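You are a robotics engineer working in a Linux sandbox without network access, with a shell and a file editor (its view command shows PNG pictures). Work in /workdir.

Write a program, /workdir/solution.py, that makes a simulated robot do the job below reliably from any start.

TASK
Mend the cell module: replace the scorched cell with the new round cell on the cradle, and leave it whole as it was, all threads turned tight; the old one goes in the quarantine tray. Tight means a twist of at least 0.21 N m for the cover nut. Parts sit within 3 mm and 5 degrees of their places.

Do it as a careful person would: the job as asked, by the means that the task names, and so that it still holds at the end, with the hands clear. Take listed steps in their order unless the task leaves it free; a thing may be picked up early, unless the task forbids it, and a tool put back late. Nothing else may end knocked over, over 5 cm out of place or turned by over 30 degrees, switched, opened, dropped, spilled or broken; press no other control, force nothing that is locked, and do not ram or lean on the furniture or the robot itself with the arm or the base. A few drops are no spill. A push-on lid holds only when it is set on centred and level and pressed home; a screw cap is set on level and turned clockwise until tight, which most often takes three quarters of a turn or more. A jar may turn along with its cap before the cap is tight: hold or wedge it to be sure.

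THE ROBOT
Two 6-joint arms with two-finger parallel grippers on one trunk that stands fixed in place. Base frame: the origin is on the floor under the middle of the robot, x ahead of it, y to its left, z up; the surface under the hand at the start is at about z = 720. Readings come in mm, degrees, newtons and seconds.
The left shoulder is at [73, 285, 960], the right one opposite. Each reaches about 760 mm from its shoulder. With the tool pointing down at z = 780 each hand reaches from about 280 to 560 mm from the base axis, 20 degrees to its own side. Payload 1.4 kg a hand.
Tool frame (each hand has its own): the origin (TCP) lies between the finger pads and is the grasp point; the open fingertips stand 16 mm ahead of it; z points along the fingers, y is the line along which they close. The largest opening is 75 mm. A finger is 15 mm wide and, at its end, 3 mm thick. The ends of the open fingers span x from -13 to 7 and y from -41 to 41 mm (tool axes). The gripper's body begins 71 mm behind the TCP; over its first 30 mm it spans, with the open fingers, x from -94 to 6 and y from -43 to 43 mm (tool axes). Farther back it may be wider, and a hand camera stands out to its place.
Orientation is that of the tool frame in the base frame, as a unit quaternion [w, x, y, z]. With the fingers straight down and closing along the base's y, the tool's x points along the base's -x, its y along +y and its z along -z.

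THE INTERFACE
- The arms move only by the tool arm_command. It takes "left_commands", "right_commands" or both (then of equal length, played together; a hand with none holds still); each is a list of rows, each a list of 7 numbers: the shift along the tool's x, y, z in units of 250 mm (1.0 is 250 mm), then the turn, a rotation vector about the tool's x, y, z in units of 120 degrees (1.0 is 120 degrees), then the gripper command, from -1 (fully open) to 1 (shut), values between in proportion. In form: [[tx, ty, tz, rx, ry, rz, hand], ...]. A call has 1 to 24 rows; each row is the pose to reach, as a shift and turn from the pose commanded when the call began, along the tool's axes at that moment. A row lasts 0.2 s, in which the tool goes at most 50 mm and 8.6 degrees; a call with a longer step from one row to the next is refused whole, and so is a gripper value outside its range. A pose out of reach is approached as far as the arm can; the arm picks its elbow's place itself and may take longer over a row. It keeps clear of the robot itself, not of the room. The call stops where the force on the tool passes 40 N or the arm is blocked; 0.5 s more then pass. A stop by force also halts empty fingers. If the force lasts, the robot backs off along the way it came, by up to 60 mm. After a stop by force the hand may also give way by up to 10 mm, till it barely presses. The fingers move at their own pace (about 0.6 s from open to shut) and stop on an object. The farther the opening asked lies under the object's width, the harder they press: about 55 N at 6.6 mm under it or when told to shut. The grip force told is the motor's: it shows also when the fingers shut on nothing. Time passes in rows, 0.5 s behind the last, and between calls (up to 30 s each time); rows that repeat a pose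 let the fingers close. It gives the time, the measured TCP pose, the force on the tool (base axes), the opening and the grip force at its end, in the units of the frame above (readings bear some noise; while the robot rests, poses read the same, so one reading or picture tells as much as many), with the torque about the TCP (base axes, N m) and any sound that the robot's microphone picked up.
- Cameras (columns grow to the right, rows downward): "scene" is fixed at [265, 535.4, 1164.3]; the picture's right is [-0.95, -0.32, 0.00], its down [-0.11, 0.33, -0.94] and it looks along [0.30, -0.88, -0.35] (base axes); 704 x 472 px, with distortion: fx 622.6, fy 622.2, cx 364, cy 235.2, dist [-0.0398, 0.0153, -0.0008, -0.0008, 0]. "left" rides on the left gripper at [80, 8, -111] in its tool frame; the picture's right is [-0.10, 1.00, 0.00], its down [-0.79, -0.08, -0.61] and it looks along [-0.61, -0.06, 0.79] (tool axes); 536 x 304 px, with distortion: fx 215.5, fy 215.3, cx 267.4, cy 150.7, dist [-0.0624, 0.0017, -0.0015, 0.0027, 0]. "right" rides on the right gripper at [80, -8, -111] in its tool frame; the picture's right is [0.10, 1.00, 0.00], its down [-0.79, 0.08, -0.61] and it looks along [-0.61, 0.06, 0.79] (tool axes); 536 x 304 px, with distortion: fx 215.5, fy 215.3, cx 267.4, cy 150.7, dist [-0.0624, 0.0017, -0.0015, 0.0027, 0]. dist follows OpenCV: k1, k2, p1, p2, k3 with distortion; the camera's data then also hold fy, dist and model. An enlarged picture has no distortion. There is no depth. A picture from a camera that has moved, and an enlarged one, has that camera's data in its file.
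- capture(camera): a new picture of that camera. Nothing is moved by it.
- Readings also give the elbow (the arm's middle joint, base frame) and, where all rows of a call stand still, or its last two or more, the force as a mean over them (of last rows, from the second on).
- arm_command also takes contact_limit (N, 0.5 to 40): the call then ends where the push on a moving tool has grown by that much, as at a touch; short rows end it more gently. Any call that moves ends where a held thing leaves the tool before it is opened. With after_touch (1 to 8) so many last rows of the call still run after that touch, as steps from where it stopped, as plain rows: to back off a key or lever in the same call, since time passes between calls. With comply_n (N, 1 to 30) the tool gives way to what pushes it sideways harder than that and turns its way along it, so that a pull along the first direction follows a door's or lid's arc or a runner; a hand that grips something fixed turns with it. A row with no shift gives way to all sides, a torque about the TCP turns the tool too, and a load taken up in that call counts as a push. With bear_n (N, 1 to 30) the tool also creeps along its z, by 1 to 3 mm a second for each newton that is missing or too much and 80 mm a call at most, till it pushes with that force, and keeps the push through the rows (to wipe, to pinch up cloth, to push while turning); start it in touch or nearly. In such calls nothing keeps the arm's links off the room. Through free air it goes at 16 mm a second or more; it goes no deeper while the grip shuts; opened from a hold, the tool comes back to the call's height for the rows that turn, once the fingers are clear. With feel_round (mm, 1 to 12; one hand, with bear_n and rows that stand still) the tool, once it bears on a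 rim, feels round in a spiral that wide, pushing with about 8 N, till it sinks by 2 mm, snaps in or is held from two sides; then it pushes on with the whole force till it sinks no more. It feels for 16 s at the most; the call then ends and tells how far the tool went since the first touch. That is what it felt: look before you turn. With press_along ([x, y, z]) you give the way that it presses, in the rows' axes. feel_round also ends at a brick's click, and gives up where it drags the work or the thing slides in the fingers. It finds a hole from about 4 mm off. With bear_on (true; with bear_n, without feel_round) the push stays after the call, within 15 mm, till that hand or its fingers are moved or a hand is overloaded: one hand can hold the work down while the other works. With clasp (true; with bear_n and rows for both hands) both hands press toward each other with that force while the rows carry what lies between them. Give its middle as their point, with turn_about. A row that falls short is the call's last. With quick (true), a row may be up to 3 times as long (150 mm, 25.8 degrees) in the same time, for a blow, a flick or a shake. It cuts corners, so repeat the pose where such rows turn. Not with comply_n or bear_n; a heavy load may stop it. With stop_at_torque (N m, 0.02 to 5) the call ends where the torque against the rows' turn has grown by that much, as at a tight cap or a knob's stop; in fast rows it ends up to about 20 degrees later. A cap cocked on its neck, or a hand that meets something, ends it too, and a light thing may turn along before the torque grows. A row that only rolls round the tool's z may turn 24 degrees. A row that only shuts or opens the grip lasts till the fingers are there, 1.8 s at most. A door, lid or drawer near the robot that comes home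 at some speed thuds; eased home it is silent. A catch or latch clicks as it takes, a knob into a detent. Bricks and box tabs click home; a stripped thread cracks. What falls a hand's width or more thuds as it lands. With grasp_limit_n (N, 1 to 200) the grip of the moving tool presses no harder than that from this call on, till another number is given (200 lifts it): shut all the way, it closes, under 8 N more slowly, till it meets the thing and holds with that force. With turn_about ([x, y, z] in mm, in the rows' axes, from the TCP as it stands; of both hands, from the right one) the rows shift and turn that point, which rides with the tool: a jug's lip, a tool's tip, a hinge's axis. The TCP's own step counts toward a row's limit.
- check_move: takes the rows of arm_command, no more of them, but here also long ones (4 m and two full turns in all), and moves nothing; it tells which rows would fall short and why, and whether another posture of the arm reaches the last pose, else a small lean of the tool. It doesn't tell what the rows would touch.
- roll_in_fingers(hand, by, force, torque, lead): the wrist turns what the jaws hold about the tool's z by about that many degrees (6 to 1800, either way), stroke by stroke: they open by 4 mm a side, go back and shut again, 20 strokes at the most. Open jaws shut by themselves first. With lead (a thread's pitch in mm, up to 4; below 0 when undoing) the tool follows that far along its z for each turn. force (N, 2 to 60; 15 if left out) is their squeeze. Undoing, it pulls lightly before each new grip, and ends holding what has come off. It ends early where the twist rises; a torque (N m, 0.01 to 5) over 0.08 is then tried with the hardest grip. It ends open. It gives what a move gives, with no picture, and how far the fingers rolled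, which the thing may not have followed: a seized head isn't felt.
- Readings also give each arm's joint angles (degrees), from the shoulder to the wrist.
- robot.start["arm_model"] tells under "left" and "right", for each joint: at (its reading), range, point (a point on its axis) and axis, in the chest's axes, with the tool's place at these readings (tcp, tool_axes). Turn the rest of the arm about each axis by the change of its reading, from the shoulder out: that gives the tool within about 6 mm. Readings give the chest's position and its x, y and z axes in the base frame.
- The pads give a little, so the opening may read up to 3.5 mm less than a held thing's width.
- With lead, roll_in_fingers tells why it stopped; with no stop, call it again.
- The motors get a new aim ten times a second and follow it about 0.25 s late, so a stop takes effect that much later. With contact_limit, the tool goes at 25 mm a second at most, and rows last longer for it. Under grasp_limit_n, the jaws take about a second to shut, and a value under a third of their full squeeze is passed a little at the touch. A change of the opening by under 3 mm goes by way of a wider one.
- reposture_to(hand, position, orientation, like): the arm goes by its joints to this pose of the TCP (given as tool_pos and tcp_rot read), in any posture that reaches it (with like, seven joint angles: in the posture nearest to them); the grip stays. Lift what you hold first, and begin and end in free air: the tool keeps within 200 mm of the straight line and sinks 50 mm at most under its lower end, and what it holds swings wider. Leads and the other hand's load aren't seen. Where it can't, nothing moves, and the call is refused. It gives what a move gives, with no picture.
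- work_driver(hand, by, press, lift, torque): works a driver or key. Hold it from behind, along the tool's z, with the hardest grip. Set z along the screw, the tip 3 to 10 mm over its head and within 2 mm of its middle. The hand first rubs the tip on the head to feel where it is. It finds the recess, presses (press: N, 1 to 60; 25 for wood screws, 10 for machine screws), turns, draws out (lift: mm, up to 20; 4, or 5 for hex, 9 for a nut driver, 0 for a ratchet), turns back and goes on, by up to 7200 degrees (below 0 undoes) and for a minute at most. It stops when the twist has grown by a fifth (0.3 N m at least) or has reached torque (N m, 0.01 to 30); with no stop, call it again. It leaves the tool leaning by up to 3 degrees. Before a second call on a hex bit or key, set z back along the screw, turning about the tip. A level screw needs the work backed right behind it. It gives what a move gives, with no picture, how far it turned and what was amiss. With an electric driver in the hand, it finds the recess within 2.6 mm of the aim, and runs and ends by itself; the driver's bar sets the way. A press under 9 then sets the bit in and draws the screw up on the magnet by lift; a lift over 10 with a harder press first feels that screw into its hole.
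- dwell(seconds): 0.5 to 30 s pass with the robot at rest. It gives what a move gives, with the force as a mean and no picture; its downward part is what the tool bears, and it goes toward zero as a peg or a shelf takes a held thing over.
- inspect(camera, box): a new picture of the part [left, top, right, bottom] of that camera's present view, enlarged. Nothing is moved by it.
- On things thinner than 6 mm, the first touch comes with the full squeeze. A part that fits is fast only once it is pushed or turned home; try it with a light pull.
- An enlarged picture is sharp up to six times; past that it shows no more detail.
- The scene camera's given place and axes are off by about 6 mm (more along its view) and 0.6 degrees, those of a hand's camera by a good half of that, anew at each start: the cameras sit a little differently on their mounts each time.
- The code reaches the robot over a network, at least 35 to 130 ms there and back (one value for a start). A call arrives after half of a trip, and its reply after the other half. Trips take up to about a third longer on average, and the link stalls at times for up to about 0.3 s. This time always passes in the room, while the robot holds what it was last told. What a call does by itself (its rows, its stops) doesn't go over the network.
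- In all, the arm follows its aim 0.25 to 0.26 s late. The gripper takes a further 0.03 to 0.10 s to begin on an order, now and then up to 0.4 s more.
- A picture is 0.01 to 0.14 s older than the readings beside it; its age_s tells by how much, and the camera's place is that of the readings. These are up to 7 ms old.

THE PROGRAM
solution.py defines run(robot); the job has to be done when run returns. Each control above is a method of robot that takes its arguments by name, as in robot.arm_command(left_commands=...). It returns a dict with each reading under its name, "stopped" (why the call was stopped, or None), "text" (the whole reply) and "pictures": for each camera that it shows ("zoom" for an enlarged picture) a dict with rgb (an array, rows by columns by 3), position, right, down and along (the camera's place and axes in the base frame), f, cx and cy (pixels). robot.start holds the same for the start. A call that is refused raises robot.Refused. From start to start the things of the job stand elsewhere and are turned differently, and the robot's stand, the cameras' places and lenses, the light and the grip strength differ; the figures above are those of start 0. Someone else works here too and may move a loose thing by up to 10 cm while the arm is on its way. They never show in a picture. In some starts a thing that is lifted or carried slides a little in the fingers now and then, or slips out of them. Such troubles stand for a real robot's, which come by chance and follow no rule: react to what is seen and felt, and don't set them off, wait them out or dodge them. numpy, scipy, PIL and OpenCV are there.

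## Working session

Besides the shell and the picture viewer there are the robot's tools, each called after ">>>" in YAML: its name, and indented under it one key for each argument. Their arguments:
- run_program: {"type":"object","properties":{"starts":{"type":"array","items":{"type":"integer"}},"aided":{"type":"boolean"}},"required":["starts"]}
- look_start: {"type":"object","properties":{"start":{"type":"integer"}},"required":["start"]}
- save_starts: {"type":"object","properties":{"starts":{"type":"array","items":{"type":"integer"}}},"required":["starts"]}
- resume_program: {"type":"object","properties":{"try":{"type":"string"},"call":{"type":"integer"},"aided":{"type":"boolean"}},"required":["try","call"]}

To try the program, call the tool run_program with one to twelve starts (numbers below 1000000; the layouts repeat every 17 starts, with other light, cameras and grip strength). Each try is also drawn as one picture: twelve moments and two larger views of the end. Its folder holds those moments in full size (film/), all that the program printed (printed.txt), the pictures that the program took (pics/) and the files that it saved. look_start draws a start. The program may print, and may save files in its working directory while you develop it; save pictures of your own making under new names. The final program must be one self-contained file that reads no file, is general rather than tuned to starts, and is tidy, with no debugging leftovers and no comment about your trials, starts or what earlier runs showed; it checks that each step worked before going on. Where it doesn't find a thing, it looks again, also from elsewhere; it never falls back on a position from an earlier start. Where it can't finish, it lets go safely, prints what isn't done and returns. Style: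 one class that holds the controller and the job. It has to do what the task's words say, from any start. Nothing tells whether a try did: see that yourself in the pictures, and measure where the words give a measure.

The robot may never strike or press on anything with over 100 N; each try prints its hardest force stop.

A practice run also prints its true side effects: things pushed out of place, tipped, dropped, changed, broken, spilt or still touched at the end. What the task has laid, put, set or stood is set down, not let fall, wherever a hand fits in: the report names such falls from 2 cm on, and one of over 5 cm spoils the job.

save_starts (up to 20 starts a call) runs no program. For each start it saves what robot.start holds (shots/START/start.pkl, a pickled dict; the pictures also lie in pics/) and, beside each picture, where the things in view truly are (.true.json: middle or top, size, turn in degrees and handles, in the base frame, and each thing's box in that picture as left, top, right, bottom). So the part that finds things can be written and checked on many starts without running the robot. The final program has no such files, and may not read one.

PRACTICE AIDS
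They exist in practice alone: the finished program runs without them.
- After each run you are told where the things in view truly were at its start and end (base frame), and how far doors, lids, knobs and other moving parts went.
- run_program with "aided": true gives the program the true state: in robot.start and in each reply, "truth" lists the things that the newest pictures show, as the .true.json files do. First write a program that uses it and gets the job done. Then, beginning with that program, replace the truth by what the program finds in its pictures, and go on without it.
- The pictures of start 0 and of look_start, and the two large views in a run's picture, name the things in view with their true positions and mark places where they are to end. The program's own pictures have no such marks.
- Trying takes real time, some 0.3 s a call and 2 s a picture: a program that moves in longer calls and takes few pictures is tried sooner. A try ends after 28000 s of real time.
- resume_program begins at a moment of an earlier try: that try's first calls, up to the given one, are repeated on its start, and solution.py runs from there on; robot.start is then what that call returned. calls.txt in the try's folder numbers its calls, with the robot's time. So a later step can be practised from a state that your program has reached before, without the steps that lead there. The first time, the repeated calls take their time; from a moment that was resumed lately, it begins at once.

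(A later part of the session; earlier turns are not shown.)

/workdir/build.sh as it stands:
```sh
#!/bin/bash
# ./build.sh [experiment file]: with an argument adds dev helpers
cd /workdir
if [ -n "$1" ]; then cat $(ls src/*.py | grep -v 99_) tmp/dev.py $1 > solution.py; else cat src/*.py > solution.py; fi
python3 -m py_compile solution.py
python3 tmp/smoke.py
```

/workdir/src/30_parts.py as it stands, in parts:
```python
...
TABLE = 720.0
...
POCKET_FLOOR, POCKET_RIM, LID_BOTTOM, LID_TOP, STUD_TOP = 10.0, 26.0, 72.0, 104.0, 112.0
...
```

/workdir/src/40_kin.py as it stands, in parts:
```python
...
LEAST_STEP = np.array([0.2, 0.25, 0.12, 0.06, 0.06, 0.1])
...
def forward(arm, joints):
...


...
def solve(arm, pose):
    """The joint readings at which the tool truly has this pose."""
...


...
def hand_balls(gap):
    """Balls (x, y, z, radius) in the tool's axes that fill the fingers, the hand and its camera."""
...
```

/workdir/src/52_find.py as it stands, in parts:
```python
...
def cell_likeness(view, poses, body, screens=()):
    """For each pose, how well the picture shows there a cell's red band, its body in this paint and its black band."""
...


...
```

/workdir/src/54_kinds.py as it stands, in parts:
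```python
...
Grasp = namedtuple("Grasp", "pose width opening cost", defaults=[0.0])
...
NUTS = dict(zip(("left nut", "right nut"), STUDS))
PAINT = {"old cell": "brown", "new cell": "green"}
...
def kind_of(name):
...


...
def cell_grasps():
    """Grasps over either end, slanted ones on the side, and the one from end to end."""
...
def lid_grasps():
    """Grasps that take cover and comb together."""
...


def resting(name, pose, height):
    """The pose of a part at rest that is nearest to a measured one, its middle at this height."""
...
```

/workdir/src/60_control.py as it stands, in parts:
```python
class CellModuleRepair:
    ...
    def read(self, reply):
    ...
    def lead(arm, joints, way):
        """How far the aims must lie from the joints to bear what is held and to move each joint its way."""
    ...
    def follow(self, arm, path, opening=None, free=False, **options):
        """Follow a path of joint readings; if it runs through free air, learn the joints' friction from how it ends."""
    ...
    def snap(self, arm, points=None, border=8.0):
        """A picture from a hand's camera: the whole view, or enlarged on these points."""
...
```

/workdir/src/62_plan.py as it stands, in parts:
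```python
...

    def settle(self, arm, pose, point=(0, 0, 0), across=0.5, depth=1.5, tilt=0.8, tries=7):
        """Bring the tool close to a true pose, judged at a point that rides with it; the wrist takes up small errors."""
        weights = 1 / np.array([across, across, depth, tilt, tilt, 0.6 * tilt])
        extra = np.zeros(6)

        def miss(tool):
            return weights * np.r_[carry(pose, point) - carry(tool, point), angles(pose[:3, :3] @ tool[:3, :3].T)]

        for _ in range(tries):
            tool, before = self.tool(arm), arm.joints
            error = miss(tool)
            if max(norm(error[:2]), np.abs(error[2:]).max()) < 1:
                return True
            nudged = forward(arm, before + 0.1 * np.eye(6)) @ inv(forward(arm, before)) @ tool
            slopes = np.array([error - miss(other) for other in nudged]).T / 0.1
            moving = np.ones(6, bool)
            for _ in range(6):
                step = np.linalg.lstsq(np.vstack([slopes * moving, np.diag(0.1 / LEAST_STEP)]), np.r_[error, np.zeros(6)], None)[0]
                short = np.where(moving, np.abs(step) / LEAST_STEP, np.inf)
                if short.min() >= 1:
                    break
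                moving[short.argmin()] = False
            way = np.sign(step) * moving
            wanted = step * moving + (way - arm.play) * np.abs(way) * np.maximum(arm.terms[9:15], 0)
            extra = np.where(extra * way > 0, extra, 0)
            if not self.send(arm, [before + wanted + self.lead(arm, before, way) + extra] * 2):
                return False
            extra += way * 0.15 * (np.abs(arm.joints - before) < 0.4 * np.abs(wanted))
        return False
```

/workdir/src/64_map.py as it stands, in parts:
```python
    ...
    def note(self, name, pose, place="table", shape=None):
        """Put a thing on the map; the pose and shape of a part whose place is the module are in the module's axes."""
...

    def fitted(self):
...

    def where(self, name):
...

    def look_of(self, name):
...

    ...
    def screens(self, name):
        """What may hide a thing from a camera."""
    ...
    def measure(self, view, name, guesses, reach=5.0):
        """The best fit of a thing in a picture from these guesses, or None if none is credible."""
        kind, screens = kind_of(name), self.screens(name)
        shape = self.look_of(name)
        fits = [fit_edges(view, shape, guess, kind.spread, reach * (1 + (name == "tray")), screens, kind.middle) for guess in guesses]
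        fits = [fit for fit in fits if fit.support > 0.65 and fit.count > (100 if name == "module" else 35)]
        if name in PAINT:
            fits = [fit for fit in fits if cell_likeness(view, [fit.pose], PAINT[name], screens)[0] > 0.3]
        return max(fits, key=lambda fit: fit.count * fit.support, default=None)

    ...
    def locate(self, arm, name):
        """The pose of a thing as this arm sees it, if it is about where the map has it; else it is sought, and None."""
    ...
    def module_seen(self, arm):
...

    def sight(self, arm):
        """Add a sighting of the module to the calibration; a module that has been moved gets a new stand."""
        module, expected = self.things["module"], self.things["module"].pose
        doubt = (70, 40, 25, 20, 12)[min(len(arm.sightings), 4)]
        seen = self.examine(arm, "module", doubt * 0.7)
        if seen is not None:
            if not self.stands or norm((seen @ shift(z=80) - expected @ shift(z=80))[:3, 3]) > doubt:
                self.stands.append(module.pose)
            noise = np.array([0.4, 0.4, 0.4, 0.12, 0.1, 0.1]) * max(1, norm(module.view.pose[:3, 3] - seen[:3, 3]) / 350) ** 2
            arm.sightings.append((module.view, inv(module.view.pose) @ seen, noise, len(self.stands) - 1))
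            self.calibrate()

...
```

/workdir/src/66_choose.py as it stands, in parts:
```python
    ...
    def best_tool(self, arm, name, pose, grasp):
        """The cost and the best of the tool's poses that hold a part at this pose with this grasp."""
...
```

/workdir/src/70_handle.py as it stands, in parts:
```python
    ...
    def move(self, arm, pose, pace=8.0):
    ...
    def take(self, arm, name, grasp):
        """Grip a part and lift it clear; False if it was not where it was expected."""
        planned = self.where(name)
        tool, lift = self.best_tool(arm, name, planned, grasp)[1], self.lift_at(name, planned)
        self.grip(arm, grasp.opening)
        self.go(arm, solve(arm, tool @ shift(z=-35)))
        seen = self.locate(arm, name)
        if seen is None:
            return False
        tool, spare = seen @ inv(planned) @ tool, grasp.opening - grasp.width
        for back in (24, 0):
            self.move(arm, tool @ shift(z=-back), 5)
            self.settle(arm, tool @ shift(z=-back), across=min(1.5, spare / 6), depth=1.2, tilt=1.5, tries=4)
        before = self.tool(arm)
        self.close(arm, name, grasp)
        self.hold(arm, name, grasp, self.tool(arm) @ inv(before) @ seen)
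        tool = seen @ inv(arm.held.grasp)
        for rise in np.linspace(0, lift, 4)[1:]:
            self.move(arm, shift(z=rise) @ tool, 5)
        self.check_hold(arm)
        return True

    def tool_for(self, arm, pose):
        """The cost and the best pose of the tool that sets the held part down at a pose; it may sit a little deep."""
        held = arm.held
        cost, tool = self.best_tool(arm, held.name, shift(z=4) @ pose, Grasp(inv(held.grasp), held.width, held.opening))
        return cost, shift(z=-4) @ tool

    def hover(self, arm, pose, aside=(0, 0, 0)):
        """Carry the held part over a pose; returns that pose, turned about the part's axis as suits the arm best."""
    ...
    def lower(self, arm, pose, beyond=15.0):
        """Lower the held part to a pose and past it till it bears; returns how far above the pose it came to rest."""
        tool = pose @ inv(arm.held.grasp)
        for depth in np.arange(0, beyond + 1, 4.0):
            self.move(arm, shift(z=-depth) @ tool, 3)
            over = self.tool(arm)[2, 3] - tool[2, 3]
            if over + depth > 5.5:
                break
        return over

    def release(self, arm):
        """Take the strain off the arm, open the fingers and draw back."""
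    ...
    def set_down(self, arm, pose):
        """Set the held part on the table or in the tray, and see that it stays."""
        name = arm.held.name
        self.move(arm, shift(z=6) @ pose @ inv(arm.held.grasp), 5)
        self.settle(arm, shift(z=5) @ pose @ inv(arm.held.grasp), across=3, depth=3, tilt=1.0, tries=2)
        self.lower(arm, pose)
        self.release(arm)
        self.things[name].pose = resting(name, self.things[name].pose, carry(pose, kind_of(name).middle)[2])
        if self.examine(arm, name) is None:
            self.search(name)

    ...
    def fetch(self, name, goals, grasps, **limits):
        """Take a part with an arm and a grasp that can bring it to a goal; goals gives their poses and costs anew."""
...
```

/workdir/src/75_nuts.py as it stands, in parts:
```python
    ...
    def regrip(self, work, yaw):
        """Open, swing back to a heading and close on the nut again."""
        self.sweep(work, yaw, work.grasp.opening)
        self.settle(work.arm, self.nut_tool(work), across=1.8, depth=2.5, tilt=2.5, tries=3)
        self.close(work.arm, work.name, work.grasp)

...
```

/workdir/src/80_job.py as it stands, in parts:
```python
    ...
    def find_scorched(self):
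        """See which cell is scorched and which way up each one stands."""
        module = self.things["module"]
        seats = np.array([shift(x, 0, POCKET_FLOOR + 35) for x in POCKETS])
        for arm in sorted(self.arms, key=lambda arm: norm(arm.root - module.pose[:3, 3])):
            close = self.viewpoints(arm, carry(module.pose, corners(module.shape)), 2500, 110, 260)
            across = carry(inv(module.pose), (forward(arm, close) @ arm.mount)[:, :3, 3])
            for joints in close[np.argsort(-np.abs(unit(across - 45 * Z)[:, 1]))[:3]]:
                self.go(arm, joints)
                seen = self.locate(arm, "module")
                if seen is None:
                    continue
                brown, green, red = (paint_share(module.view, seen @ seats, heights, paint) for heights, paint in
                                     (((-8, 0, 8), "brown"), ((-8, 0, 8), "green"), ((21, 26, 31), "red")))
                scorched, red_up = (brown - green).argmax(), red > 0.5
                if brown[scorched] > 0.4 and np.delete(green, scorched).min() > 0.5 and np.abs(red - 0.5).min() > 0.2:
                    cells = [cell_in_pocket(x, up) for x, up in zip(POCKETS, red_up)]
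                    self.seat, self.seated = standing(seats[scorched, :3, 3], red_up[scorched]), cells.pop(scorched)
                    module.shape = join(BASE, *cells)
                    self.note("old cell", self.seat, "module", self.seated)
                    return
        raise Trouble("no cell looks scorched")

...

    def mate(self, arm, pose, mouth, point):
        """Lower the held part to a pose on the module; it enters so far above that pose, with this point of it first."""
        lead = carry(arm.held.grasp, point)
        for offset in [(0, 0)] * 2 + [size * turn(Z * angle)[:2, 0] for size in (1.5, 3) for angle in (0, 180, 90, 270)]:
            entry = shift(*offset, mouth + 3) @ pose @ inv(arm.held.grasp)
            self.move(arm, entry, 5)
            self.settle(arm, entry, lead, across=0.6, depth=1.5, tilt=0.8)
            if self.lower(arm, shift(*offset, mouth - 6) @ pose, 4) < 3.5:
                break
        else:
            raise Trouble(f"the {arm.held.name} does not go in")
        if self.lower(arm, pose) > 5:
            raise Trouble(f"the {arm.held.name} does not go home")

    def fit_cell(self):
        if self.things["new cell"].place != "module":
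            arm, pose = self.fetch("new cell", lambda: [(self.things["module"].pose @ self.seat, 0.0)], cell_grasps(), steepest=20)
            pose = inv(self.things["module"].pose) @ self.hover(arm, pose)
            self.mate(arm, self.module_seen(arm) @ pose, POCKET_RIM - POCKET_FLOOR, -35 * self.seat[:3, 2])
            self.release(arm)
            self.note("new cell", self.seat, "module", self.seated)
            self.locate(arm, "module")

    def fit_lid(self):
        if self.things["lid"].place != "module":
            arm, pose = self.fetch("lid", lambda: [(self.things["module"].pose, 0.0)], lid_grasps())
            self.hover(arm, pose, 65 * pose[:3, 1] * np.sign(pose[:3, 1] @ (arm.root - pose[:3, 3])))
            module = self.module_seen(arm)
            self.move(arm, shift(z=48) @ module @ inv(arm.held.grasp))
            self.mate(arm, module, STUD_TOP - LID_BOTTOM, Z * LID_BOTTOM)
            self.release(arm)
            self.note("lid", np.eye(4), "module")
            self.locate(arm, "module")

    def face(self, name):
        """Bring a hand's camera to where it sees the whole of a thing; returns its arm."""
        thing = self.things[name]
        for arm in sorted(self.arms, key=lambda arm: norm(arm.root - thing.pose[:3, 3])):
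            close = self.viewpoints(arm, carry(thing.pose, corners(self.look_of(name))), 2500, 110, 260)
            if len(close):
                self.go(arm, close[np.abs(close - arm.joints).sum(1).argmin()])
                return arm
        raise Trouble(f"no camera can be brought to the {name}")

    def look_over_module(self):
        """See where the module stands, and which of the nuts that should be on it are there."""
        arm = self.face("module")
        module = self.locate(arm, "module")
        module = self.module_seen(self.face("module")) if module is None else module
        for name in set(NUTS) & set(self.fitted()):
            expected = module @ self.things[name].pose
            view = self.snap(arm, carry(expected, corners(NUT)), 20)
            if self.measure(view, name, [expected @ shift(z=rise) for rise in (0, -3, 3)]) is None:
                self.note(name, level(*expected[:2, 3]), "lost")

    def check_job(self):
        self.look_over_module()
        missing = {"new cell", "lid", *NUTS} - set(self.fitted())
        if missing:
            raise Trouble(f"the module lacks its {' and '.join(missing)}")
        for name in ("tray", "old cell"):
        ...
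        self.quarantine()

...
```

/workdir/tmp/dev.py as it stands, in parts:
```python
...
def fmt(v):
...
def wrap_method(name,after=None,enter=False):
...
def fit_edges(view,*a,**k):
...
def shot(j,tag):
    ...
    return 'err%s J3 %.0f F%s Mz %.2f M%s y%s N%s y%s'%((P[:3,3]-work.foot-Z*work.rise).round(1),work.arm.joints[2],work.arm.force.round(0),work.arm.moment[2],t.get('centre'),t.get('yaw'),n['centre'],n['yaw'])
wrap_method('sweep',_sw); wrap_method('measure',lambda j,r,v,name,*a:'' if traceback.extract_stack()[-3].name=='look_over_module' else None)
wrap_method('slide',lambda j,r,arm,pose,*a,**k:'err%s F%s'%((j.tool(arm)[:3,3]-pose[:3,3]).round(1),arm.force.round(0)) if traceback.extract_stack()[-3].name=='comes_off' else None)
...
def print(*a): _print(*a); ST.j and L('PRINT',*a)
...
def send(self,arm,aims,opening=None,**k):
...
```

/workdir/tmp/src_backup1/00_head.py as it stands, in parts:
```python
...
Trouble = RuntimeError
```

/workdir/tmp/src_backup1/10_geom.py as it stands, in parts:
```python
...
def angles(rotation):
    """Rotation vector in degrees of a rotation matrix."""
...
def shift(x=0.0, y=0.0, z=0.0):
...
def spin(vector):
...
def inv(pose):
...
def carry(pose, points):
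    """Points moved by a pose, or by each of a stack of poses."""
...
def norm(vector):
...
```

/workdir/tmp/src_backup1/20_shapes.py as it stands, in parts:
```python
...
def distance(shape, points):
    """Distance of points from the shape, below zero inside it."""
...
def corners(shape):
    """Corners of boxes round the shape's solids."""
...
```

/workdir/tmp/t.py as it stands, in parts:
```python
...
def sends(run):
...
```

>>> run_program:
  starts: [8]

```text
start 8: the program ran to its end; ended at 77 s after 70 calls; force stops 0; side effects: none; picture: runs/035_start8/film.png
truly, at the start (base frame, mm): module base middle [517.0, 73.0, 776.0], turned -67.0 degrees; round cell middle [495.0, 124.0, 765.0], turned -67.0 degrees; round cell middle [525.0, 55.0, 765.0], turned -67.0 degrees; round cell middle [539.0, 21.0, 765.0], turned -67.0 degrees; round cell middle [670.0, -166.0, 741.0], turned 3.0 degrees; cell comb middle [517.0, 73.0, 798.0], turned -67.0 degrees; module cover middle [517.0, 73.0, 814.0], turned -67.0 degrees; cover nut middle [481.0, 159.0, 833.0], turned -67.0 degrees; cover nut middle [554.0, -14.0, 833.0], turned -67.0 degrees; scorched cell middle [510.0, 90.0, 765.0], turned -67.0 degrees; bin top [671.0, 211.0, 724.0], turned 101.0 degrees; cradle middle [670.0, -166.0, 726.0], turned -87.0 degrees
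truly, at the end (base frame, mm): module base middle [517.0, 73.0, 776.0], turned -67.0 degrees; round cell middle [495.0, 124.0, 765.0], turned -67.0 degrees; round cell middle [525.0, 55.0, 765.0], turned -67.0 degrees; round cell middle [539.0, 21.0, 765.0], turned -67.0 degrees; round cell middle [670.0, -166.0, 741.0], turned 3.0 degrees; cell comb middle [517.0, 73.0, 798.0], turned -67.0 degrees; module cover middle [517.0, 73.0, 814.0], turned -67.0 degrees; cover nut middle [481.0, 159.0, 833.0], turned -67.0 degrees; cover nut middle [554.0, -14.0, 833.0], turned -67.0 degrees; scorched cell middle [510.0, 90.0, 765.0], turned -67.0 degrees; bin top [671.0, 211.0, 724.0], turned 101.0 degrees; cradle middle [670.0, -166.0, 726.0], turned -87.0 degrees; quarantine tray middle [671.0, 211.0, 737.0], turned 101.0 degrees; leaflet middle [862.0, 91.0, 853.0], turned -85.0 degrees
.5 59. ] q [56.1 36.6 59.4] trail [ 0.1 -0.1 -0.1 -0.4  0.5 -0.4] F [6. 5. 3.] dp [-0.1  0.2  0.1] 56.6
j3       aim [56.  36.2 59. ] q [56.1 36.5 59.3] trail [ 0.1 -0.1 -0.3 -0.3  0.5 -0.4] F [5. 5. 2.] dp [0.  0.4 0.5] 57.7
j3       aim [56.  35.9 59. ] q [56.  34.9 59.4] trail [ 0.  -0.   1.  -0.4  0.5 -0.4] F [-2. -2.  1.] dp [ 0.  -0.3 -0.1] 58.9
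j3       aim [56.  35.6 59. ] q [55.6 34.7 59.4] trail [ 0.   0.4  0.9 -0.4  0.5 -0.4] F [-11.  -9.  -3.] dp [ 0.1 -0.6 -0.2] 59.9
j3       aim [56.  35.3 59. ] q [55.6 34.7 59.5] trail [-0.   0.4  0.6 -0.5  0.5 -0.4] F [-9. -7. -3.] dp [ 0.2 -0.5  0. ] 61.0
j3       aim [56. 35. 59.] q [55.8 33.9 59.9] trail [ 0.   0.2  1.1 -0.9  0.5 -0.4] F [3. 3. 3.] dp [ 0.2 -0.3 -0.3] 62.0
j3       aim [56.  34.7 59. ] q [55.8 33.6 59.8] trail [ 0.   0.2  1.1 -0.8  0.5 -0.4] F [-5. -5. -2.] dp [-0.2 -0.1  0.2] 63.1
j3       aim [56.  34.4 59. ] q [55.9 33.4 59.9] trail [ 0.   0.1  1.  -0.9  0.5 -0.4] F [4. 4. 4.] dp [-0.3  0.2  0.1] 64.2
j3       aim [56.  34.7 59. ] q [55.9 34.4 59.5] trail [ 0.1  0.1  0.3 -0.5  0.5 -0.4] F [3. 2. 2.] dp [0.1 0.4 0.2] 65.2
j3       aim [56. 35. 59.] q [56.  34.7 59.4] trail [ 0.1 -0.   0.3 -0.4  0.5 -0.4] F [5. 4. 2.] dp [-0.3  0.1  0.1] 66.3
j3       aim [56.  35.3 59. ] q [56.  35.6 59.1] trail [ 0.1 -0.  -0.3 -0.1  0.5 -0.4] F [-2. -2. -1.] dp [-0.2  0.3  0.4] 67.3
j3       aim [56.  35.6 59. ] q [56.1 35.4 59.2] trail [-0.  -0.1  0.2 -0.2  0.4 -0.4] F [4. 4. 3.] dp [ 0.  -0.1  0.4] 68.4
j3       aim [56.  35.9 59. ] q [56.  36.3 58.9] trail [ 0.1  0.  -0.4  0.1  0.5 -0.4] F [-2. -2. -1.] dp [-0.1  0.1 -0.5] 69.4
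j3       aim [56.  36.2 59. ] q [56.  36.3 58.9] trail [-0.  -0.  -0.1  0.1  0.4 -0.4] F [-2. -3. -1.] dp [ 0.1 -0.3 -0.7] 70.5
j3       aim [56.  36.5 59. ] q [56.1 36.2 59. ] trail [ 0.1 -0.1  0.3 -0.   0.5 -0.4] F [1. 2. 1.] dp [ 0.2 -0.  -0. ] 71.5
j3       aim [56.  36.8 59. ] q [55.9 36.6 59.1] trail [-0.   0.1  0.2 -0.1  0.4 -0.4] F [-10.  -8.  -4.] dp [ 0.2 -0.2 -0. ] 72.5
j3       aim [56.  37.1 59. ] q [56.2 35.9 59.5] trail [-0.  -0.2  1.2 -0.5  0.4 -0.3] F [4. 4. 3.] dp [ 0.4 -0.1  0.3] 73.6
j3       aim [56.  37.4 59. ] q [56.3 36.9 59.3] trail [ 0.1 -0.3  0.5 -0.3  0.4 -0.3] F [8. 5. 3.] dp [-0.3  0.4  0.2] 74.6
j3       aim [56.  37.7 59. ] q [56.2 37.2 59.1] trail [ 0.1 -0.2  0.5 -0.1  0.5 -0.3] F [-4. -4. -2.] dp [ 0.4 -0.4  0.2] 75.7
j3       aim [56. 38. 59.] q [56.1 37.3 59.2] trail [ 0.1 -0.1  0.7 -0.2  0.4 -0.3] F [-7. -6. -4.] dp [ 0.   0.5 -0.1] 76.7
```

```bash
cd /workdir; head -24 runs/035_start8/printed.txt | cut -c1-130
```

```text
start    aim [56. 38. 59.] q [54.7 39.3 58.8] trail [ 0.1  1.3 -1.3  0.2  0.6  0.4] F [-8. -8. -4.] dp [-0.3  0.3 -0.1] 6.7
same     aim [56. 38. 59.] q [54.7 39.3 58.8] trail [ 0.1  1.3 -1.3  0.2  0.6  0.4] F [-7. -7. -2.] dp [-0.3  0.4 -0. ] 7.8
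same     aim [56. 38. 59.] q [54.7 39.2 58.8] trail [ 0.1  1.3 -1.2  0.2  0.6  0.4] F [-8. -7. -3.] dp [-0.6  0.3 -0.6] 8.8
same     aim [56. 38. 59.] q [54.7 39.2 58.8] trail [ 0.   1.3 -1.2  0.2  0.6  0.4] F [-8. -7. -3.] dp [-0.  -0.6 -0.5] 9.8
same     aim [56. 38. 59.] q [54.8 39.2 58.8] trail [ 0.   1.2 -1.2  0.2  0.6  0.4] F [-6. -7. -3.] dp [-0.  -0.5  0.5] 10.9
same     aim [56. 38. 59.] q [54.8 39.2 58.8] trail [ 0.   1.2 -1.2  0.2  0.6  0.4] F [-7. -6. -3.] dp [-0.  -0.4  0.6] 11.9
same     aim [56. 38. 59.] q [54.8 39.2 58.9] trail [ 0.   1.2 -1.2  0.1  0.6  0.4] F [-7. -6. -2.] dp [ 0.4 -0.   0.8] 13.0
tiny6    aim [56. 38. 59.] q [54.9 38.9 59. ] trail [ 0.   1.1 -0.9 -0.   0.6  0.4] F [-1. -2.  1.] dp [ 0.3 -0.   0.2] 14.0
tiny6    aim [56. 38. 59.] q [54.8 39.  58.9] trail [ 0.1  1.2 -1.   0.1  0.6  0.4] F [-3. -3. -0.] dp [-0.2  0.5 -0.6] 15.1
tiny6    aim [56. 38. 59.] q [54.8 39.  58.9] trail [ 0.1  1.2 -1.   0.1  0.6  0.4] F [-2. -3.  0.] dp [-0.2  0.5 -0.6] 16.1
tiny6    aim [56. 38. 59.] q [54.8 39.  58.9] trail [ 0.1  1.2 -1.   0.1  0.6  0.4] F [-2. -3. -0.] dp [-0.2  0.5 -0.6] 17.1
tiny6    aim [56. 38. 59.] q [54.9 38.9 58.8] trail [ 0.1  1.1 -0.9  0.2  0.6  0.4] F [2. 1. 3.] dp [-0.4  0.2 -0.1] 18.3
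tiny6    aim [56. 38. 59.] q [54.9 39.1 58.7] trail [ 0.1  1.1 -1.1  0.3  0.6  0.4] F [-4. -3. -1.] dp [-0.4  0.2  0.7] 19.4
tiny6    aim [56. 38. 59.] q [54.8 39.1 58.7] trail [ 0.1  1.2 -1.1  0.3  0.6  0.4] F [-5. -5. -2.] dp [-0.4  0.2 -0.3] 20.4
tiny6    aim [56. 38. 59.] q [54.8 39.1 58.7] trail [ 0.1  1.2 -1.1  0.3  0.6  0.4] F [-5. -5. -2.] dp [-0.4  0.2 -0.3] 21.4
tiny6    aim [56. 38. 59.] q [54.9 39.  58.8] trail [ 0.1  1.1 -1.   0.2  0.5  0.4] F [-2. -2.  0.] dp [-0.3  0.6  0.2] 22.5
tiny6    aim [56. 38. 59.] q [54.9 39.  58.8] trail [ 0.1  1.1 -1.   0.2  0.5  0.4] F [-2. -3.  1.] dp [-0.3  0.6  0.2] 23.5
tiny6    aim [56. 38. 59.] q [54.9 39.  58.8] trail [ 0.1  1.1 -1.   0.2  0.5  0.4] F [-2. -2.  1.] dp [-0.3  0.6  0.1] 24.6
tiny6    aim [56. 38. 59.] q [54.9 39.  58.8] trail [ 0.1  1.1 -1.   0.2  0.5  0.4] F [-2. -1. -0.] dp [-0.3  0.6  0.1] 25.6
j6       aim [56. 38. 59.] q [54.9 38.8 58.7] trail [-0.   1.1 -0.8  0.3  0.5  1. ] F [-2. -2.  1.] dp [ 0.2 -0.2  0.4] 26.6
j6       aim [56. 38. 59.] q [54.9 37.8 59.2] trail [ 0.1  1.1  0.2 -0.2  0.5 -0.8] F [-13. -10.  -3.] dp [ 0.   0.4 -0.5] 27.7
j6       aim [56. 38. 59.] q [55.1 37.6 59.5] trail [-0.   0.9  0.4 -0.5  0.5  0.6] F [-3. -2.  0.] dp [ 0.2 -0.   0.2] 28.7
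j6       aim [56. 38. 59.] q [55.1 37.7 59.4] trail [ 0.1  0.9  0.3 -0.4  0.5 -1. ] F [-8. -7. -3.] dp [-0.   0.5  0.4] 29.8
j6       aim [56. 38. 59.] q [55.3 38.  59.4] trail [-0.   0.7  0.  -0.4  0.5  0.4] F [4. 2. 3.] dp [-0.3  0.1 -0.1] 31.1
```

```bash
cd /workdir; sed -n 25,48p runs/035_start8/printed.txt | cut -c1-110; cd tmp; cat > t9.py <<'EOF'
from t import *
S=[s for r in ('032_start8','032_start0','032_start2','032_start14','031_start8','031_start0','031_start2','031_start14') for s in sends(r)]
S=[s for s in S if s.by[-1]=='settle' or s.by[-2]=='travel' or (s.by[-2]=='sweep' and s.gap>40)]
for lo,hi in ((0,40),(40,50),(50,60),(60,80),(80,200)):
  for kind in ('settle','travel','sweep'):
    T=np.array([s.aims[-1]-s.after for s in S if lo<s.after[2]<=hi and kind in s.by[-2:]])
    if len(T)>3: print(lo,hi,kind,len(T),'J3 pct',np.percentile(T[:,2],[1,10,50,90,99]),'J4',np.percentile(T[:,3],[1,50,99]))
EOF
python3 t9.py
```

```text
j6       aim [56. 38. 59.] q [55.2 38.4 59.3] trail [ 0.1  0.8 -0.4 -0.3  0.5 -0.9] F [-7. -6. -2.] dp [0.4 0.
j6       aim [56. 38. 59.] q [55.1 37.9 59.1] trail [ 0.1  0.9  0.1 -0.1  0.5  1. ] F [-13.  -9.  -4.] dp [ 0.
j6       aim [56. 38. 59.] q [55.4 36.9 59.5] trail [ 0.1  0.6  1.1 -0.5  0.5 -0.6] F [-1. -0.  2.] dp [0.2 0.
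j6       aim [56. 38. 59.] q [55.4 37.1 59.4] trail [ 0.2  0.6  0.9 -0.4  0.5  0.8] F [-6. -4. -1.] dp [-0.1  
j6       aim [56. 38. 59.] q [55.5 36.8 59.5] trail [ 0.1  0.5  1.2 -0.5  0.5 -0.8] F [3. 4. 3.] dp [-0.1  0.2
j6       aim [56. 38. 59.] q [55.4 37.1 59.4] trail [ 0.1  0.6  0.9 -0.4  0.5  0.6] F [-4. -4. -0.] dp [-0.   
j6       aim [56. 38. 59.] q [55.4 37.  59.4] trail [ 0.1  0.6  1.  -0.4  0.5 -0.9] F [-4. -2.  1.] dp [-0.3 -
j2       aim [56.4 38.  59. ] q [55.7 38.6 59. ] trail [ 0.   0.7 -0.6 -0.   0.5 -0.5] F [4. 4. 3.] dp [-0.   
j2       aim [56. 38. 59.] q [55.5 38.9 58.7] trail [ 0.   0.5 -0.9  0.3  0.5 -0.5] F [-9. -8. -4.] dp [ 0.  -
j2       aim [56.4 38.  59. ] q [55.8 37.1 59.2] trail [ 0.   0.6  0.9 -0.2  0.5 -0.5] F [-12.  -9.  -3.] dp [
j2       aim [56. 38. 59.] q [56.1 37.2 59.7] trail [ 0.  -0.1  0.8 -0.7  0.5 -0.5] F [5. 3. 3.] dp [ 0.1 -0.3
j2       aim [56.4 38.  59. ] q [55.9 37.3 59.5] trail [ 0.   0.5  0.7 -0.5  0.5 -0.5] F [-12. -10.  -4.] dp [
j2       aim [56. 38. 59.] q [55.9 37.  59.6] trail [ 0.   0.1  1.  -0.6  0.5 -0.5] F [-11. -10.  -3.] dp [ 0.
j2       aim [56.4 38.  59. ] q [56.1 37.4 59.7] trail [ 0.   0.3  0.6 -0.7  0.5 -0.5] F [2. 3. 1.] dp [-0.1 -
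j2       aim [56. 38. 59.] q [55.9 37.4 59.6] trail [ 0.   0.1  0.6 -0.6  0.5 -0.5] F [-11.  -9.  -4.] dp [ 0.
j2       aim [56.4 38.  59. ] q [56.2 37.2 59.7] trail [ 0.   0.2  0.8 -0.7  0.5 -0.5] F [4. 3. 4.] dp [0.3 0.
j2       aim [56. 38. 59.] q [56.  37.5 59.4] trail [ 0.  -0.   0.5 -0.4  0.5 -0.5] F [-9. -8. -4.] dp [ 0.1 -
j2       aim [56.4 38.  59. ] q [56.2 37.  59.6] trail [ 0.   0.2  1.  -0.6  0.5 -0.5] F [3. 3. 3.] dp [-0.  -
j2       aim [56. 38. 59.] q [55.9 37.  59.6] trail [ 0.   0.1  1.  -0.6  0.5 -0.5] F [-11. -10.  -4.] dp [ 0.
j3       aim [56.  37.7 59. ] q [55.9 36.8 59.7] trail [ 0.   0.1  0.9 -0.7  0.5 -0.5] F [-11.  -9.  -4.] dp [
j3       aim [56.  37.4 59. ] q [55.8 36.5 59.7] trail [ 0.1  0.2  0.9 -0.7  0.5 -0.5] F [-11.  -8.  -4.] dp [
j3       aim [56.  37.1 59. ] q [56.1 38.4 58.5] trail [ 0.1 -0.1 -1.3  0.5  0.5 -0.4] F [ 1.  1. -0.] dp [-0.
j3       aim [56.  36.8 59. ] q [55.8 36.5 59.2] trail [ 0.1  0.2  0.3 -0.2  0.5 -0.4] F [-9. -8. -4.] dp [ 0.
j3       aim [56.  36.5 59. ] q [56.1 36.6 59.4] trail [ 0.1 -0.1 -0.1 -0.4  0.5 -0.4] F [6. 5. 3.] dp [-0.1  Traceback (most recent call last):
  File "/workdir/tmp/t9.py", line 2, in <module>
    S=[s for r in ('032_start8','032_start0','032_start2','032_start14','031_start8','031_start0','031_start2','031_start14') for s in sends(r)]
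                                                                                                                                       ~~~~~^^^
  File "/workdir/tmp/t.py", line 24, in sends
    f=open(f'/workdir/runs/{run}/sends.pkl','rb'); out=[]
FileNotFoundError: [Errno 2] No such file or directory: '/workdir/runs/031_start8/sends.pkl'
```

```bash
cd /workdir/tmp; sed -i "s/,'031_start8','031_start0','031_start2','031_start14'//" t9.py; python3 t9.py
```

```text
0 40 settle 25 J3 pct [-1.75 -1.4   0.    0.93  1.26] J4 [-1.29  0.    0.76]
0 40 travel 19 J3 pct [-2.85 -1.92 -1.17  0.    0.68] J4 [-1.13  0.01  1.6 ]
40 50 settle 35 J3 pct [-1.6  -1.47 -0.13  0.4   1.07] J4 [-0.74  0.1   1.3 ]
40 50 travel 20 J3 pct [-2.91 -2.1  -1.24 -0.12  0.47] J4 [-0.86 -0.06  0.94]
50 60 settle 17 J3 pct [-1.08 -0.98 -0.22  0.97  1.25] J4 [-0.72 -0.2   0.25]
50 60 travel 7 J3 pct [-2.06 -1.74 -1.11 -0.71 -0.54] J4 [-0.54  0.69  1.13]
60 80 settle 69 J3 pct [-2.05 -1.36 -0.54  0.9   1.33] J4 [-0.68  0.    0.7 ]
60 80 travel 21 J3 pct [-1.48 -1.36 -1.15  0.51  0.95] J4 [-1.13 -0.29  1.08]
80 200 settle 60 J3 pct [-1.54 -1.43 -0.87  0.28  0.94] J4 [-0.71  0.    0.84]
80 200 travel 195 J3 pct [-1.63 -1.32 -0.34  0.89  1.16] J4 [-1.31 -0.48  0.99]
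```

```bash
cd /workdir; python3 - <<'EOF'
import re
def sub(f,a,b,n=1):
    s=open(f).read(); assert s.count(a)>=1,(f,a); s=s.replace(a,b) if n==0 else s.replace(a,b,n); open(f,'w').write(s)
# settle
f='src/62_plan.py'; s=open(f).read(); i=s.index('    def settle(')
s=s[:i]+'''    def settle(self, arm, pose, point=(0, 0, 0), across=0.5, depth=1.5, tilt=0.8, tries=12):
        """Bring the tool close to a true pose, judged at a point that rides with it; the wrist takes up small errors.

        Small steps of the joints scatter, so the tolerances grow from try to try.
        """
        weights = 1 / np.array([across, across, depth, tilt, tilt, 0.6 * tilt])
        extra = np.zeros(6)

        def miss(tool):
            return weights * np.r_[carry(pose, point) - carry(tool, point), angles(pose[:3, :3] @ tool[:3, :3].T)]

        for attempt in range(tries):
            tool, before = self.tool(arm), arm.joints
            error = miss(tool)
            if max(norm(error[:2]), np.abs(error[2:]).max()) < 1 + 0.02 * attempt ** 2:
                return
            nudged = forward(arm, before + 0.1 * np.eye(6)) @ inv(forward(arm, before)) @ tool
            slopes = np.array([error - miss(other) for other in nudged]).T / 0.1
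            moving = np.ones(6, bool)
            for _ in range(6):
                step = np.linalg.lstsq(np.vstack([slopes * moving, np.diag(0.1 / LEAST_STEP)]), np.r_[error, np.zeros(6)], None)[0]
                short = np.where(moving, np.abs(step) / LEAST_STEP, np.inf)
                if short.min() >= 1:
                    break
                moving[short.argmin()] = False
            way = np.sign(step) * moving
            wanted = step * moving + (way - arm.play) * np.abs(way) * np.maximum(arm.terms[9:15], 0)
            if not self.send(arm, [before + wanted + self.lead(arm, before, way) + way * extra] * 2):
                raise Trouble(f"the {arm.name} hand was stopped: {self.last['stopped']}")
            gone = (arm.joints - before) * way
            extra += 0.15 * moving * (gone < 0.4 * np.abs(wanted)) - 0.5 * np.clip(gone - np.abs(wanted) - 0.1, 0, 0.6)
'''
open(f,'w').write(s)
f='src/64_map.py'
sub(f,'''            fits = [fit for fit in fits if cell_likeness(view, [fit.pose], PAINT[name], screens)[0] > 0.3]
''','''            module = self.things["module"]
            fits = [fit for fit in fits if distance(module.shape, (inv(module.pose) @ fit.pose)[None, :3, 3]) > 8
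                    and np.diff(cell_likeness(view, [fit.pose, fit.pose @ spin(X * 180)], PAINT[name], screens)) < 0.3]
''')
sub(f,'''    def sight(self, arm):''','''    def in_place(self, arm, name, module):
        """Whether the hand's camera sees a part at its place on the module, which it sees at this pose."""
        expected, kind = module @ self.things[name].pose, kind_of(name)
        view = self.snap(arm, carry(expected, corners(kind.look)), 20)
        fit = self.measure(view, name, [shift(z=rise) @ expected for rise in (0, -3, 3, 8)])
        return fit is not None and norm(carry(fit.pose, kind.middle) - carry(expected, kind.middle)) < 6

    def sight(self, arm):''')
f='src/66_choose.py'
f='src/70_handle.py'
sub(f,'''depth=1.2, tilt=1.5, tries=4)''','''depth=1.2 + back / 6, tilt=1.5)''')
sub(f,'''        held = arm.held
        cost, tool = self.best_tool(arm, held.name, shift(z=4) @ pose, Grasp(inv(held.grasp), held.width, held.opening))
        return cost, shift(z=-4) @ tool
''','''        held, hand = arm.held, hand_balls(arm.held.opening)
        lowest = (carry(pose @ inv(held.grasp), hand[:, :3])[:, 2] - hand[:, 3]).min()
        slack = shift(z=4 + np.clip(TABLE + 1 - lowest, 0, 8))
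        cost, tool = self.best_tool(arm, held.name, slack @ pose, Grasp(inv(held.grasp), held.width, held.opening))
        return cost, inv(slack) @ tool
''')
sub(f,'across=3, depth=3, tilt=1.0, tries=2)','across=3, depth=3, tilt=1.0, tries=4)')
f='src/75_nuts.py'
sub(f,'across=1.8, depth=2.5, tilt=2.5, tries=3)','across=1.8, depth=2.5, tilt=2.5)')
f='src/80_job.py'; s=open(f).read()
i=s.index('    def mate('); k=s.index('    def face(')
s=s[:i]+'''    def mate(self, arm, pose, mouth, point):
        """Lower the held part to a pose on the module; it enters so far above that pose, with this point of it first.

        Where it sticks, it is eased, stirred round and pushed a little harder.
        """
        grasp, over, jams, stuck = arm.held.grasp, mouth + 3, 0, False
        self.move(arm, shift(z=over) @ pose @ inv(grasp), 5)
        self.settle(arm, shift(z=over) @ pose @ inv(grasp), carry(grasp, point), across=0.6, depth=1.5, tilt=0.5)
        while over > (5.5 if jams > 2 else 4.0):
            if jams > 7:
                raise Trouble(f"the {arm.held.name} does not go home")
            shares = np.linspace(0, 1, 16 if stuck else 4)[1:]
            radii, phases = stuck * (1 + 0.6 * jams) * np.sin(np.pi * shares) ** 0.5, 11 * shares + 2.4 * jams
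            heights = over + 4 * stuck - shares * (9 + stuck * (4 + 1.5 * jams))
            poses = [shift(radius * np.cos(phase), radius * np.sin(phase), height) @ pose
                     @ spin(Z * 0.45 * radius * np.sin(0.7 * phase)) for radius, phase, height in zip(radii, phases, heights)]
            if not self.follow(arm, solve(arm, np.array(poses) @ inv(grasp))):
                raise Trouble(f"the {arm.held.name} was stopped on its way in")
            before, over = over, carry(self.tool(arm) @ grasp, point)[2] - carry(pose, point)[2]
            stuck = before - over < 3.5
            jams += stuck
        self.lower(arm, pose)

    def leave_fitted(self, arm, pose, shape=None):
        """Let go of a part at this pose on the module, and see that it sits there."""
        name = arm.held.name
        self.release(arm)
        self.note(name, pose, "module", shape)
        if not self.in_place(arm, name, self.module_seen(arm)):
            self.look_over_module()
        if name not in self.fitted():
            raise Trouble(f"the {name} is not at its place")

    def fit_cell(self):
        if self.things["new cell"].place != "module":
            arm, pose = self.fetch("new cell", lambda: [(self.things["module"].pose @ self.seat, 0.0)], cell_grasps(), steepest=20)
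            pose = inv(self.things["module"].pose) @ self.hover(arm, pose)
            self.mate(arm, self.module_seen(arm) @ pose, POCKET_RIM - POCKET_FLOOR, -35 * self.seat[:3, 2])
            self.leave_fitted(arm, self.seat, self.seated)

    def fit_lid(self):
        """Look at the module with the lid held aside, then bring the lid over the studs and lower it."""
        if self.things["lid"].place != "module":
            arm, pose = self.fetch("lid", lambda: [(self.things["module"].pose, 0.0)], lid_grasps())
            tool = pose @ inv(arm.held.grasp)
            self.hover(arm, pose, -100 * pose[:3, 1] * np.sign(pose[:3, 1] @ tool[:3, 0]) if False else
                       110 * pose[:3, 1] * np.sign(pose[:3, 1] @ (arm.root - pose[:3, 3])))
            seen, module = self.module_seen(arm), self.things["module"]
            pose = fit_edges(module.view, self.look_of("module"), resting("module", seen, carry(seen, 80 * Z)[2]),
                             (5, 5, 6, 0.01, 0.01, 3), 3, self.screens("module"), 80 * Z).pose
            self.move(arm, shift(z=52) @ pose @ inv(arm.held.grasp))
            self.mate(arm, pose, STUD_TOP - LID_BOTTOM, Z * LID_BOTTOM)
            self.leave_fitted(arm, np.eye(4))

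'''+s[k:]
s=s.replace('''            tool = pose @ inv(arm.held.grasp)
            self.hover(arm, pose, -100 * pose[:3, 1] * np.sign(pose[:3, 1] @ tool[:3, 0]) if False else
                       110 * pose''','''            self.hover(arm, pose, 110 * pose''')
a=s.index('        for name in set(NUTS) & set(self.fitted()):'); b=s.index('    def check_job')
s=s[:a]+'''        for name in self.fitted():
            covered = name in PAINT and "lid" in self.fitted()
            if not covered and not self.in_place(arm, name, module):
                self.note(name, self.where(name), "lost")

'''+s[b:]
s=s.replace("and which of the nuts that should be on it are there","and which of the parts that should be on it are there")
open(f,'w').write(s)
f='tmp/dev.py'
sub(f,"if traceback.extract_stack()[-3].name=='look_over_module' else None)","if traceback.extract_stack()[-3].name=='in_place' else None)\nwrap_method('in_place',lambda j,r,arm,name,m:shot(j,'place')+' exp'+fmt(m@j.things[name].pose))\nwrap_method('follow',lambda j,r,arm,*a,**k:'%s F%s'%(fmt(j.tool(arm)@arm.held.grasp),arm.force.round(0)) if traceback.extract_stack()[-3].name=='mate' else None)")
EOF
grep -n "settle(" src/*.py | cut -c1-170; echo 'def run(robot): stages(robot)' > tmp/e.py; ./build.sh tmp/e.py
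```

```text
src/62_plan.py:111:    def settle(self, arm, pose, point=(0, 0, 0), across=0.5, depth=1.5, tilt=0.8, tries=12):
src/70_handle.py:54:            self.settle(arm, tool @ shift(z=-back), across=min(1.5, spare / 6), depth=1.2 + back / 6, tilt=1.5)
src/70_handle.py:106:        self.settle(arm, shift(z=5) @ pose @ inv(arm.held.grasp), across=3, depth=3, tilt=1.0, tries=4)
src/75_nuts.py:50:        self.settle(work.arm, self.nut_tool(work), across=1.8, depth=2.5, tilt=2.5)
src/75_nuts.py:101:            self.settle(arm, self.nut_tool(work, 5), arm.held.grasp[:3, 3], across=0.5, depth=2.0, tilt=0.8)
src/80_job.py:62:        self.settle(arm, shift(z=over) @ pose @ inv(grasp), carry(grasp, point), across=0.6, depth=1.5, tilt=0.5)
smoke ok at reposture_to
```

```bash
cd /workdir; python3 - <<'EOF'
def sub(f,a,b,n=1):
    s=open(f).read(); assert s.count(a)>=1,(f,a); s=s.replace(a,b) if n==0 else s.replace(a,b,n); open(f,'w').write(s)
f='src/64_map.py'; s=open(f).read()
a=s.index('    def in_place('); b=s.index('    def sight(')
s=s[:a]+'''    def confirm(self, arm, name, module):
        """Look whether a part sits at its place on the module, which has this pose; if not, put the map right."""
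        expected, kind = module @ self.things[name].pose, kind_of(name)
        view = self.snap(arm, carry(expected, corners(kind.look)), 20)
        fit = self.measure(view, name, [shift(z=rise) @ expected for rise in (0, -3, 3, 8, 16)])
        if fit is None:
            self.note(name, expected, "lost")
        elif norm(carry(fit.pose, kind.middle) - carry(expected, kind.middle)) > 7:
            self.note(name, resting(name, fit.pose, carry(fit.pose, kind.middle)[2]))

'''+s[b:]
open(f,'w').write(s)
f='src/80_job.py'
sub(f,'''        if not self.in_place(arm, name, self.module_seen(arm)):
            self.look_over_module()
''','''        self.module_seen(arm)
        self.confirm(arm, name, self.things["module"].pose)
''')
sub(f,'''        module = self.locate(arm, "module")
        module = self.module_seen(self.face("module")) if module is None else module
        for name in self.fitted():
            covered = name in PAINT and "lid" in self.fitted()
            if not covered and not self.in_place(arm, name, module):
                self.note(name, self.where(name), "lost")
''','''        if self.locate(arm, "module") is None:
            arm = self.face("module")
            self.module_seen(arm)
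        for name in self.fitted():
            if name not in PAINT or "lid" not in self.fitted():
                self.confirm(arm, name, self.things["module"].pose)
''')
f='tmp/dev.py'
sub(f,"=='in_place'","=='confirm'")
sub(f,"wrap_method('in_place',lambda j,r,arm,name,m:shot(j,'place')+' exp'+fmt(m@j.things[name].pose))","wrap_method('confirm',lambda j,r,arm,name,m:shot(j,'place')+' '+j.things[name].place+fmt(j.where(name)))")
EOF
./build.sh tmp/e.py
```

```text
smoke ok at reposture_to
```

>>> run_program:
  starts: [0,2,8,14]
  aided: true

```text
start 0: the program ran to its end; ended at 1209 s after 630 calls; force stops 0; side effects: none; picture: runs/036_start0/film.png
truly, at the start (base frame, mm): module base middle [480.0, -216.0, 776.0], turned -123.0 degrees; round cell middle [511.0, -168.0, 765.0], turned -123.0 degrees; round cell middle [470.0, -231.0, 765.0], turned -123.0 degrees; round cell middle [450.0, -263.0, 765.0], turned -123.0 degrees; round cell middle [631.0, -333.0, 741.0], turned 16.0 degrees; cell comb middle [480.0, -216.0, 798.0], turned -123.0 degrees; module cover middle [480.0, -216.0, 814.0], turned -123.0 degrees; cover nut middle [531.0, -137.0, 833.0], turned -123.0 degrees; cover nut middle [429.0, -295.0, 833.0], turned -123.0 degrees; scorched cell middle [490.0, -200.0, 765.0], turned -123.0 degrees; bin top [590.0, -23.0, 724.0], turned -162.0 degrees; quarantine tray middle [590.0, -23.0, 737.0], turned -162.0 degrees; cradle middle [631.0, -333.0, 726.0], turned -74.0 degrees
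truly, at the end (base frame, mm): module base middle [476.0, -211.0, 776.0], turned -123.0 degrees; round cell middle [507.0, -164.0, 765.0], turned -123.0 degrees; round cell middle [466.0, -227.0, 765.0], turned -122.0 degrees; round cell middle [446.0, -259.0, 765.0], turned -123.0 degrees; round cell middle [487.0, -196.0, 765.0], turned 54.0 degrees; cell comb middle [476.0, -211.0, 798.0], turned -122.0 degrees; module cover middle [476.0, -211.0, 814.0], turned -122.0 degrees; cover nut middle [527.0, -132.0, 833.0], turned 91.0 degrees; cover nut middle [426.0, -291.0, 833.0], turned 17.0 degrees; scorched cell middle [596.0, -23.0, 759.0], turned -151.0 degrees; bin top [590.0, -23.0, 724.0], turned -162.0 degrees; cradle middle [632.0, -333.0, 726.0], turned -74.0 degrees
Trouble with fitting the new cell: the new cell does not go home
done to 14 call 630 t 1209.4

start 2: the program ran to its end; ended at 1189 s after 624 calls; force stops 0; side effects: none; picture: runs/036_start2/film.png
truly, at the start (base frame, mm): module base middle [518.0, -346.0, 776.0], turned -101.0 degrees; round cell middle [529.0, -291.0, 765.0], turned -101.0 degrees; round cell middle [515.0, -365.0, 765.0], turned -101.0 degrees; round cell middle [508.0, -401.0, 765.0], turned -101.0 degrees; round cell middle [675.0, -348.0, 741.0], turned 23.0 degrees; cell comb middle [518.0, -346.0, 798.0], turned -101.0 degrees; module cover middle [518.0, -346.0, 814.0], turned -101.0 degrees; cover nut middle [536.0, -254.0, 833.0], turned -101.0 degrees; cover nut middle [501.0, -439.0, 833.0], turned -101.0 degrees; scorched cell middle [522.0, -328.0, 765.0], turned -101.0 degrees; bin top [458.0, -9.0, 724.0], turned 20.0 degrees; quarantine tray middle [458.0, -9.0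, 737.0], turned 20.0 degrees
truly, at the end (base frame, mm): module base middle [508.0, -347.0, 776.0], turned -99.0 degrees; round cell middle [516.0, -291.0, 765.0], turned -99.0 degrees; round cell middle [504.0, -365.0, 765.0], turned -100.0 degrees; round cell middle [499.0, -402.0, 765.0], turned -99.0 degrees; round cell middle [511.0, -328.0, 765.0], turned -43.0 degrees; cell comb middle [507.0, -347.0, 798.0], turned -99.0 degrees; module cover middle [507.0, -347.0, 814.0], turned -99.0 degrees; cover nut middle [523.0, -254.0, 833.0], turned 109.0 degrees; cover nut middle [492.0, -440.0, 833.0], turned -155.0 degrees; scorched cell middle [458.0, -12.0, 759.0], turned 120.0 degrees; bin top [458.0, -9.0, 724.0], turned 20.0 degrees
done to 14 call 624 t 1188.7

start 8: the program ran to its end; ended at 993 s after 493 calls; force stops 0; side effects: rw nut1 is still touched; picture: runs/036_start8/film.png
truly, at the start (base frame, mm): module base middle [517.0, 73.0, 776.0], turned -67.0 degrees; round cell middle [495.0, 124.0, 765.0], turned -67.0 degrees; round cell middle [525.0, 55.0, 765.0], turned -67.0 degrees; round cell middle [539.0, 21.0, 765.0], turned -67.0 degrees; round cell middle [670.0, -166.0, 741.0], turned 3.0 degrees; cell comb middle [517.0, 73.0, 798.0], turned -67.0 degrees; module cover middle [517.0, 73.0, 814.0], turned -67.0 degrees; cover nut middle [481.0, 159.0, 833.0], turned -67.0 degrees; cover nut middle [554.0, -14.0, 833.0], turned -67.0 degrees; scorched cell middle [510.0, 90.0, 765.0], turned -67.0 degrees; bin top [671.0, 211.0, 724.0], turned 101.0 degrees; cradle middle [670.0, -166.0, 726.0], turned -87.0 degrees
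truly, at the end (base frame, mm): module base middle [517.0, 72.0, 776.0], turned -68.0 degrees; round cell middle [497.0, 125.0, 765.0], turned -68.0 degrees; round cell middle [525.0, 55.0, 765.0], turned -68.0 degrees; round cell middle [538.0, 20.0, 765.0], turned -69.0 degrees; round cell middle [511.0, 90.0, 765.0], turned 28.0 degrees; cell comb middle [518.0, 72.0, 798.0], turned -68.0 degrees; module cover middle [518.0, 72.0, 814.0], turned -68.0 degrees; cover nut middle [482.0, 159.0, 834.0], turned -166.0 degrees; cover nut middle [564.0, -11.0, 841.0], turned 150.0 degrees; scorched cell middle [683.0, 208.0, 759.0], turned -9.0 degrees; bin top [671.0, 211.0, 724.0], turned 101.0 degrees; cradle middle [670.0, -167.0, 726.0], turned -87.0 degrees; quarantine tray middle [671.0, 211.0, 737.0], turned 101.0 degrees; leaflet middle [862.0, 91.0, 853.0], turned -85.0 degrees
Trouble with putting the right nut back: no free way for the right arm
Trouble with putting the right nut back: the right arm cannot reach there
Trouble with putting the right nut back: the right arm cannot reach there
FAILED stage 9 from call 454 at 493

start 14: the program ran to its end; ended at 1458 s after 761 calls; force stops 0; side effects: none; picture: runs/036_start14/film.png
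truly, at the start (base frame, mm): module base middle [462.0, -28.0, 776.0], turned -94.0 degrees; round cell middle [466.0, 28.0, 765.0], turned -94.0 degrees; round cell middle [460.0, -46.0, 765.0], turned -94.0 degrees; round cell middle [457.0, -84.0, 765.0], turned -94.0 degrees; round cell middle [672.0, 64.0, 741.0], turned 48.0 degrees; cell comb middle [462.0, -28.0, 798.0], turned -94.0 degrees; module cover middle [462.0, -28.0, 814.0], turned -94.0 degrees; cover nut middle [469.0, 66.0, 833.0], turned -94.0 degrees; cover nut middle [455.0, -121.0, 833.0], turned -94.0 degrees; scorched cell middle [463.0, -9.0, 765.0], turned -94.0 degrees; bin top [356.0, 238.0, 724.0], turned -60.0 degrees; quarantine tray middle [356.0, 238.0, 737.0], turned -60.0 degrees; leaflet middle [564.0, 331.0, 853.0], turned -45.0 degrees
truly, at the end (base frame, mm): module base middle [454.0, -24.0, 776.0], turned -91.0 degrees; round cell middle [455.0, 32.0, 765.0], turned -92.0 degrees; round cell middle [453.0, -43.0, 765.0], turned -92.0 degrees; round cell middle [453.0, -80.0, 765.0], turned -91.0 degrees; round cell middle [454.0, -6.0, 765.0], turned -32.0 degrees; cell comb middle [454.0, -24.0, 798.0], turned -91.0 degrees; module cover middle [455.0, -24.0, 814.0], turned -91.0 degrees; cover nut middle [456.0, 70.0, 833.0], turned 61.0 degrees; cover nut middle [452.0, -118.0, 833.0], turned 79.0 degrees; scorched cell middle [356.0, 240.0, 759.0], turned -160.0 degrees; bin top [356.0, 238.0, 724.0], turned -60.0 degrees; quarantine tray middle [356.0, 238.0, 737.0], turned -60.0 degrees; leaflet middle [564.0, 331.0, 853.0], turned -45.0 degrees
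Trouble with putting the lid back: the lid does not go home
Trouble with putting the lid back: the lid does not go home
done to 14 call 761 t 1458.3
```

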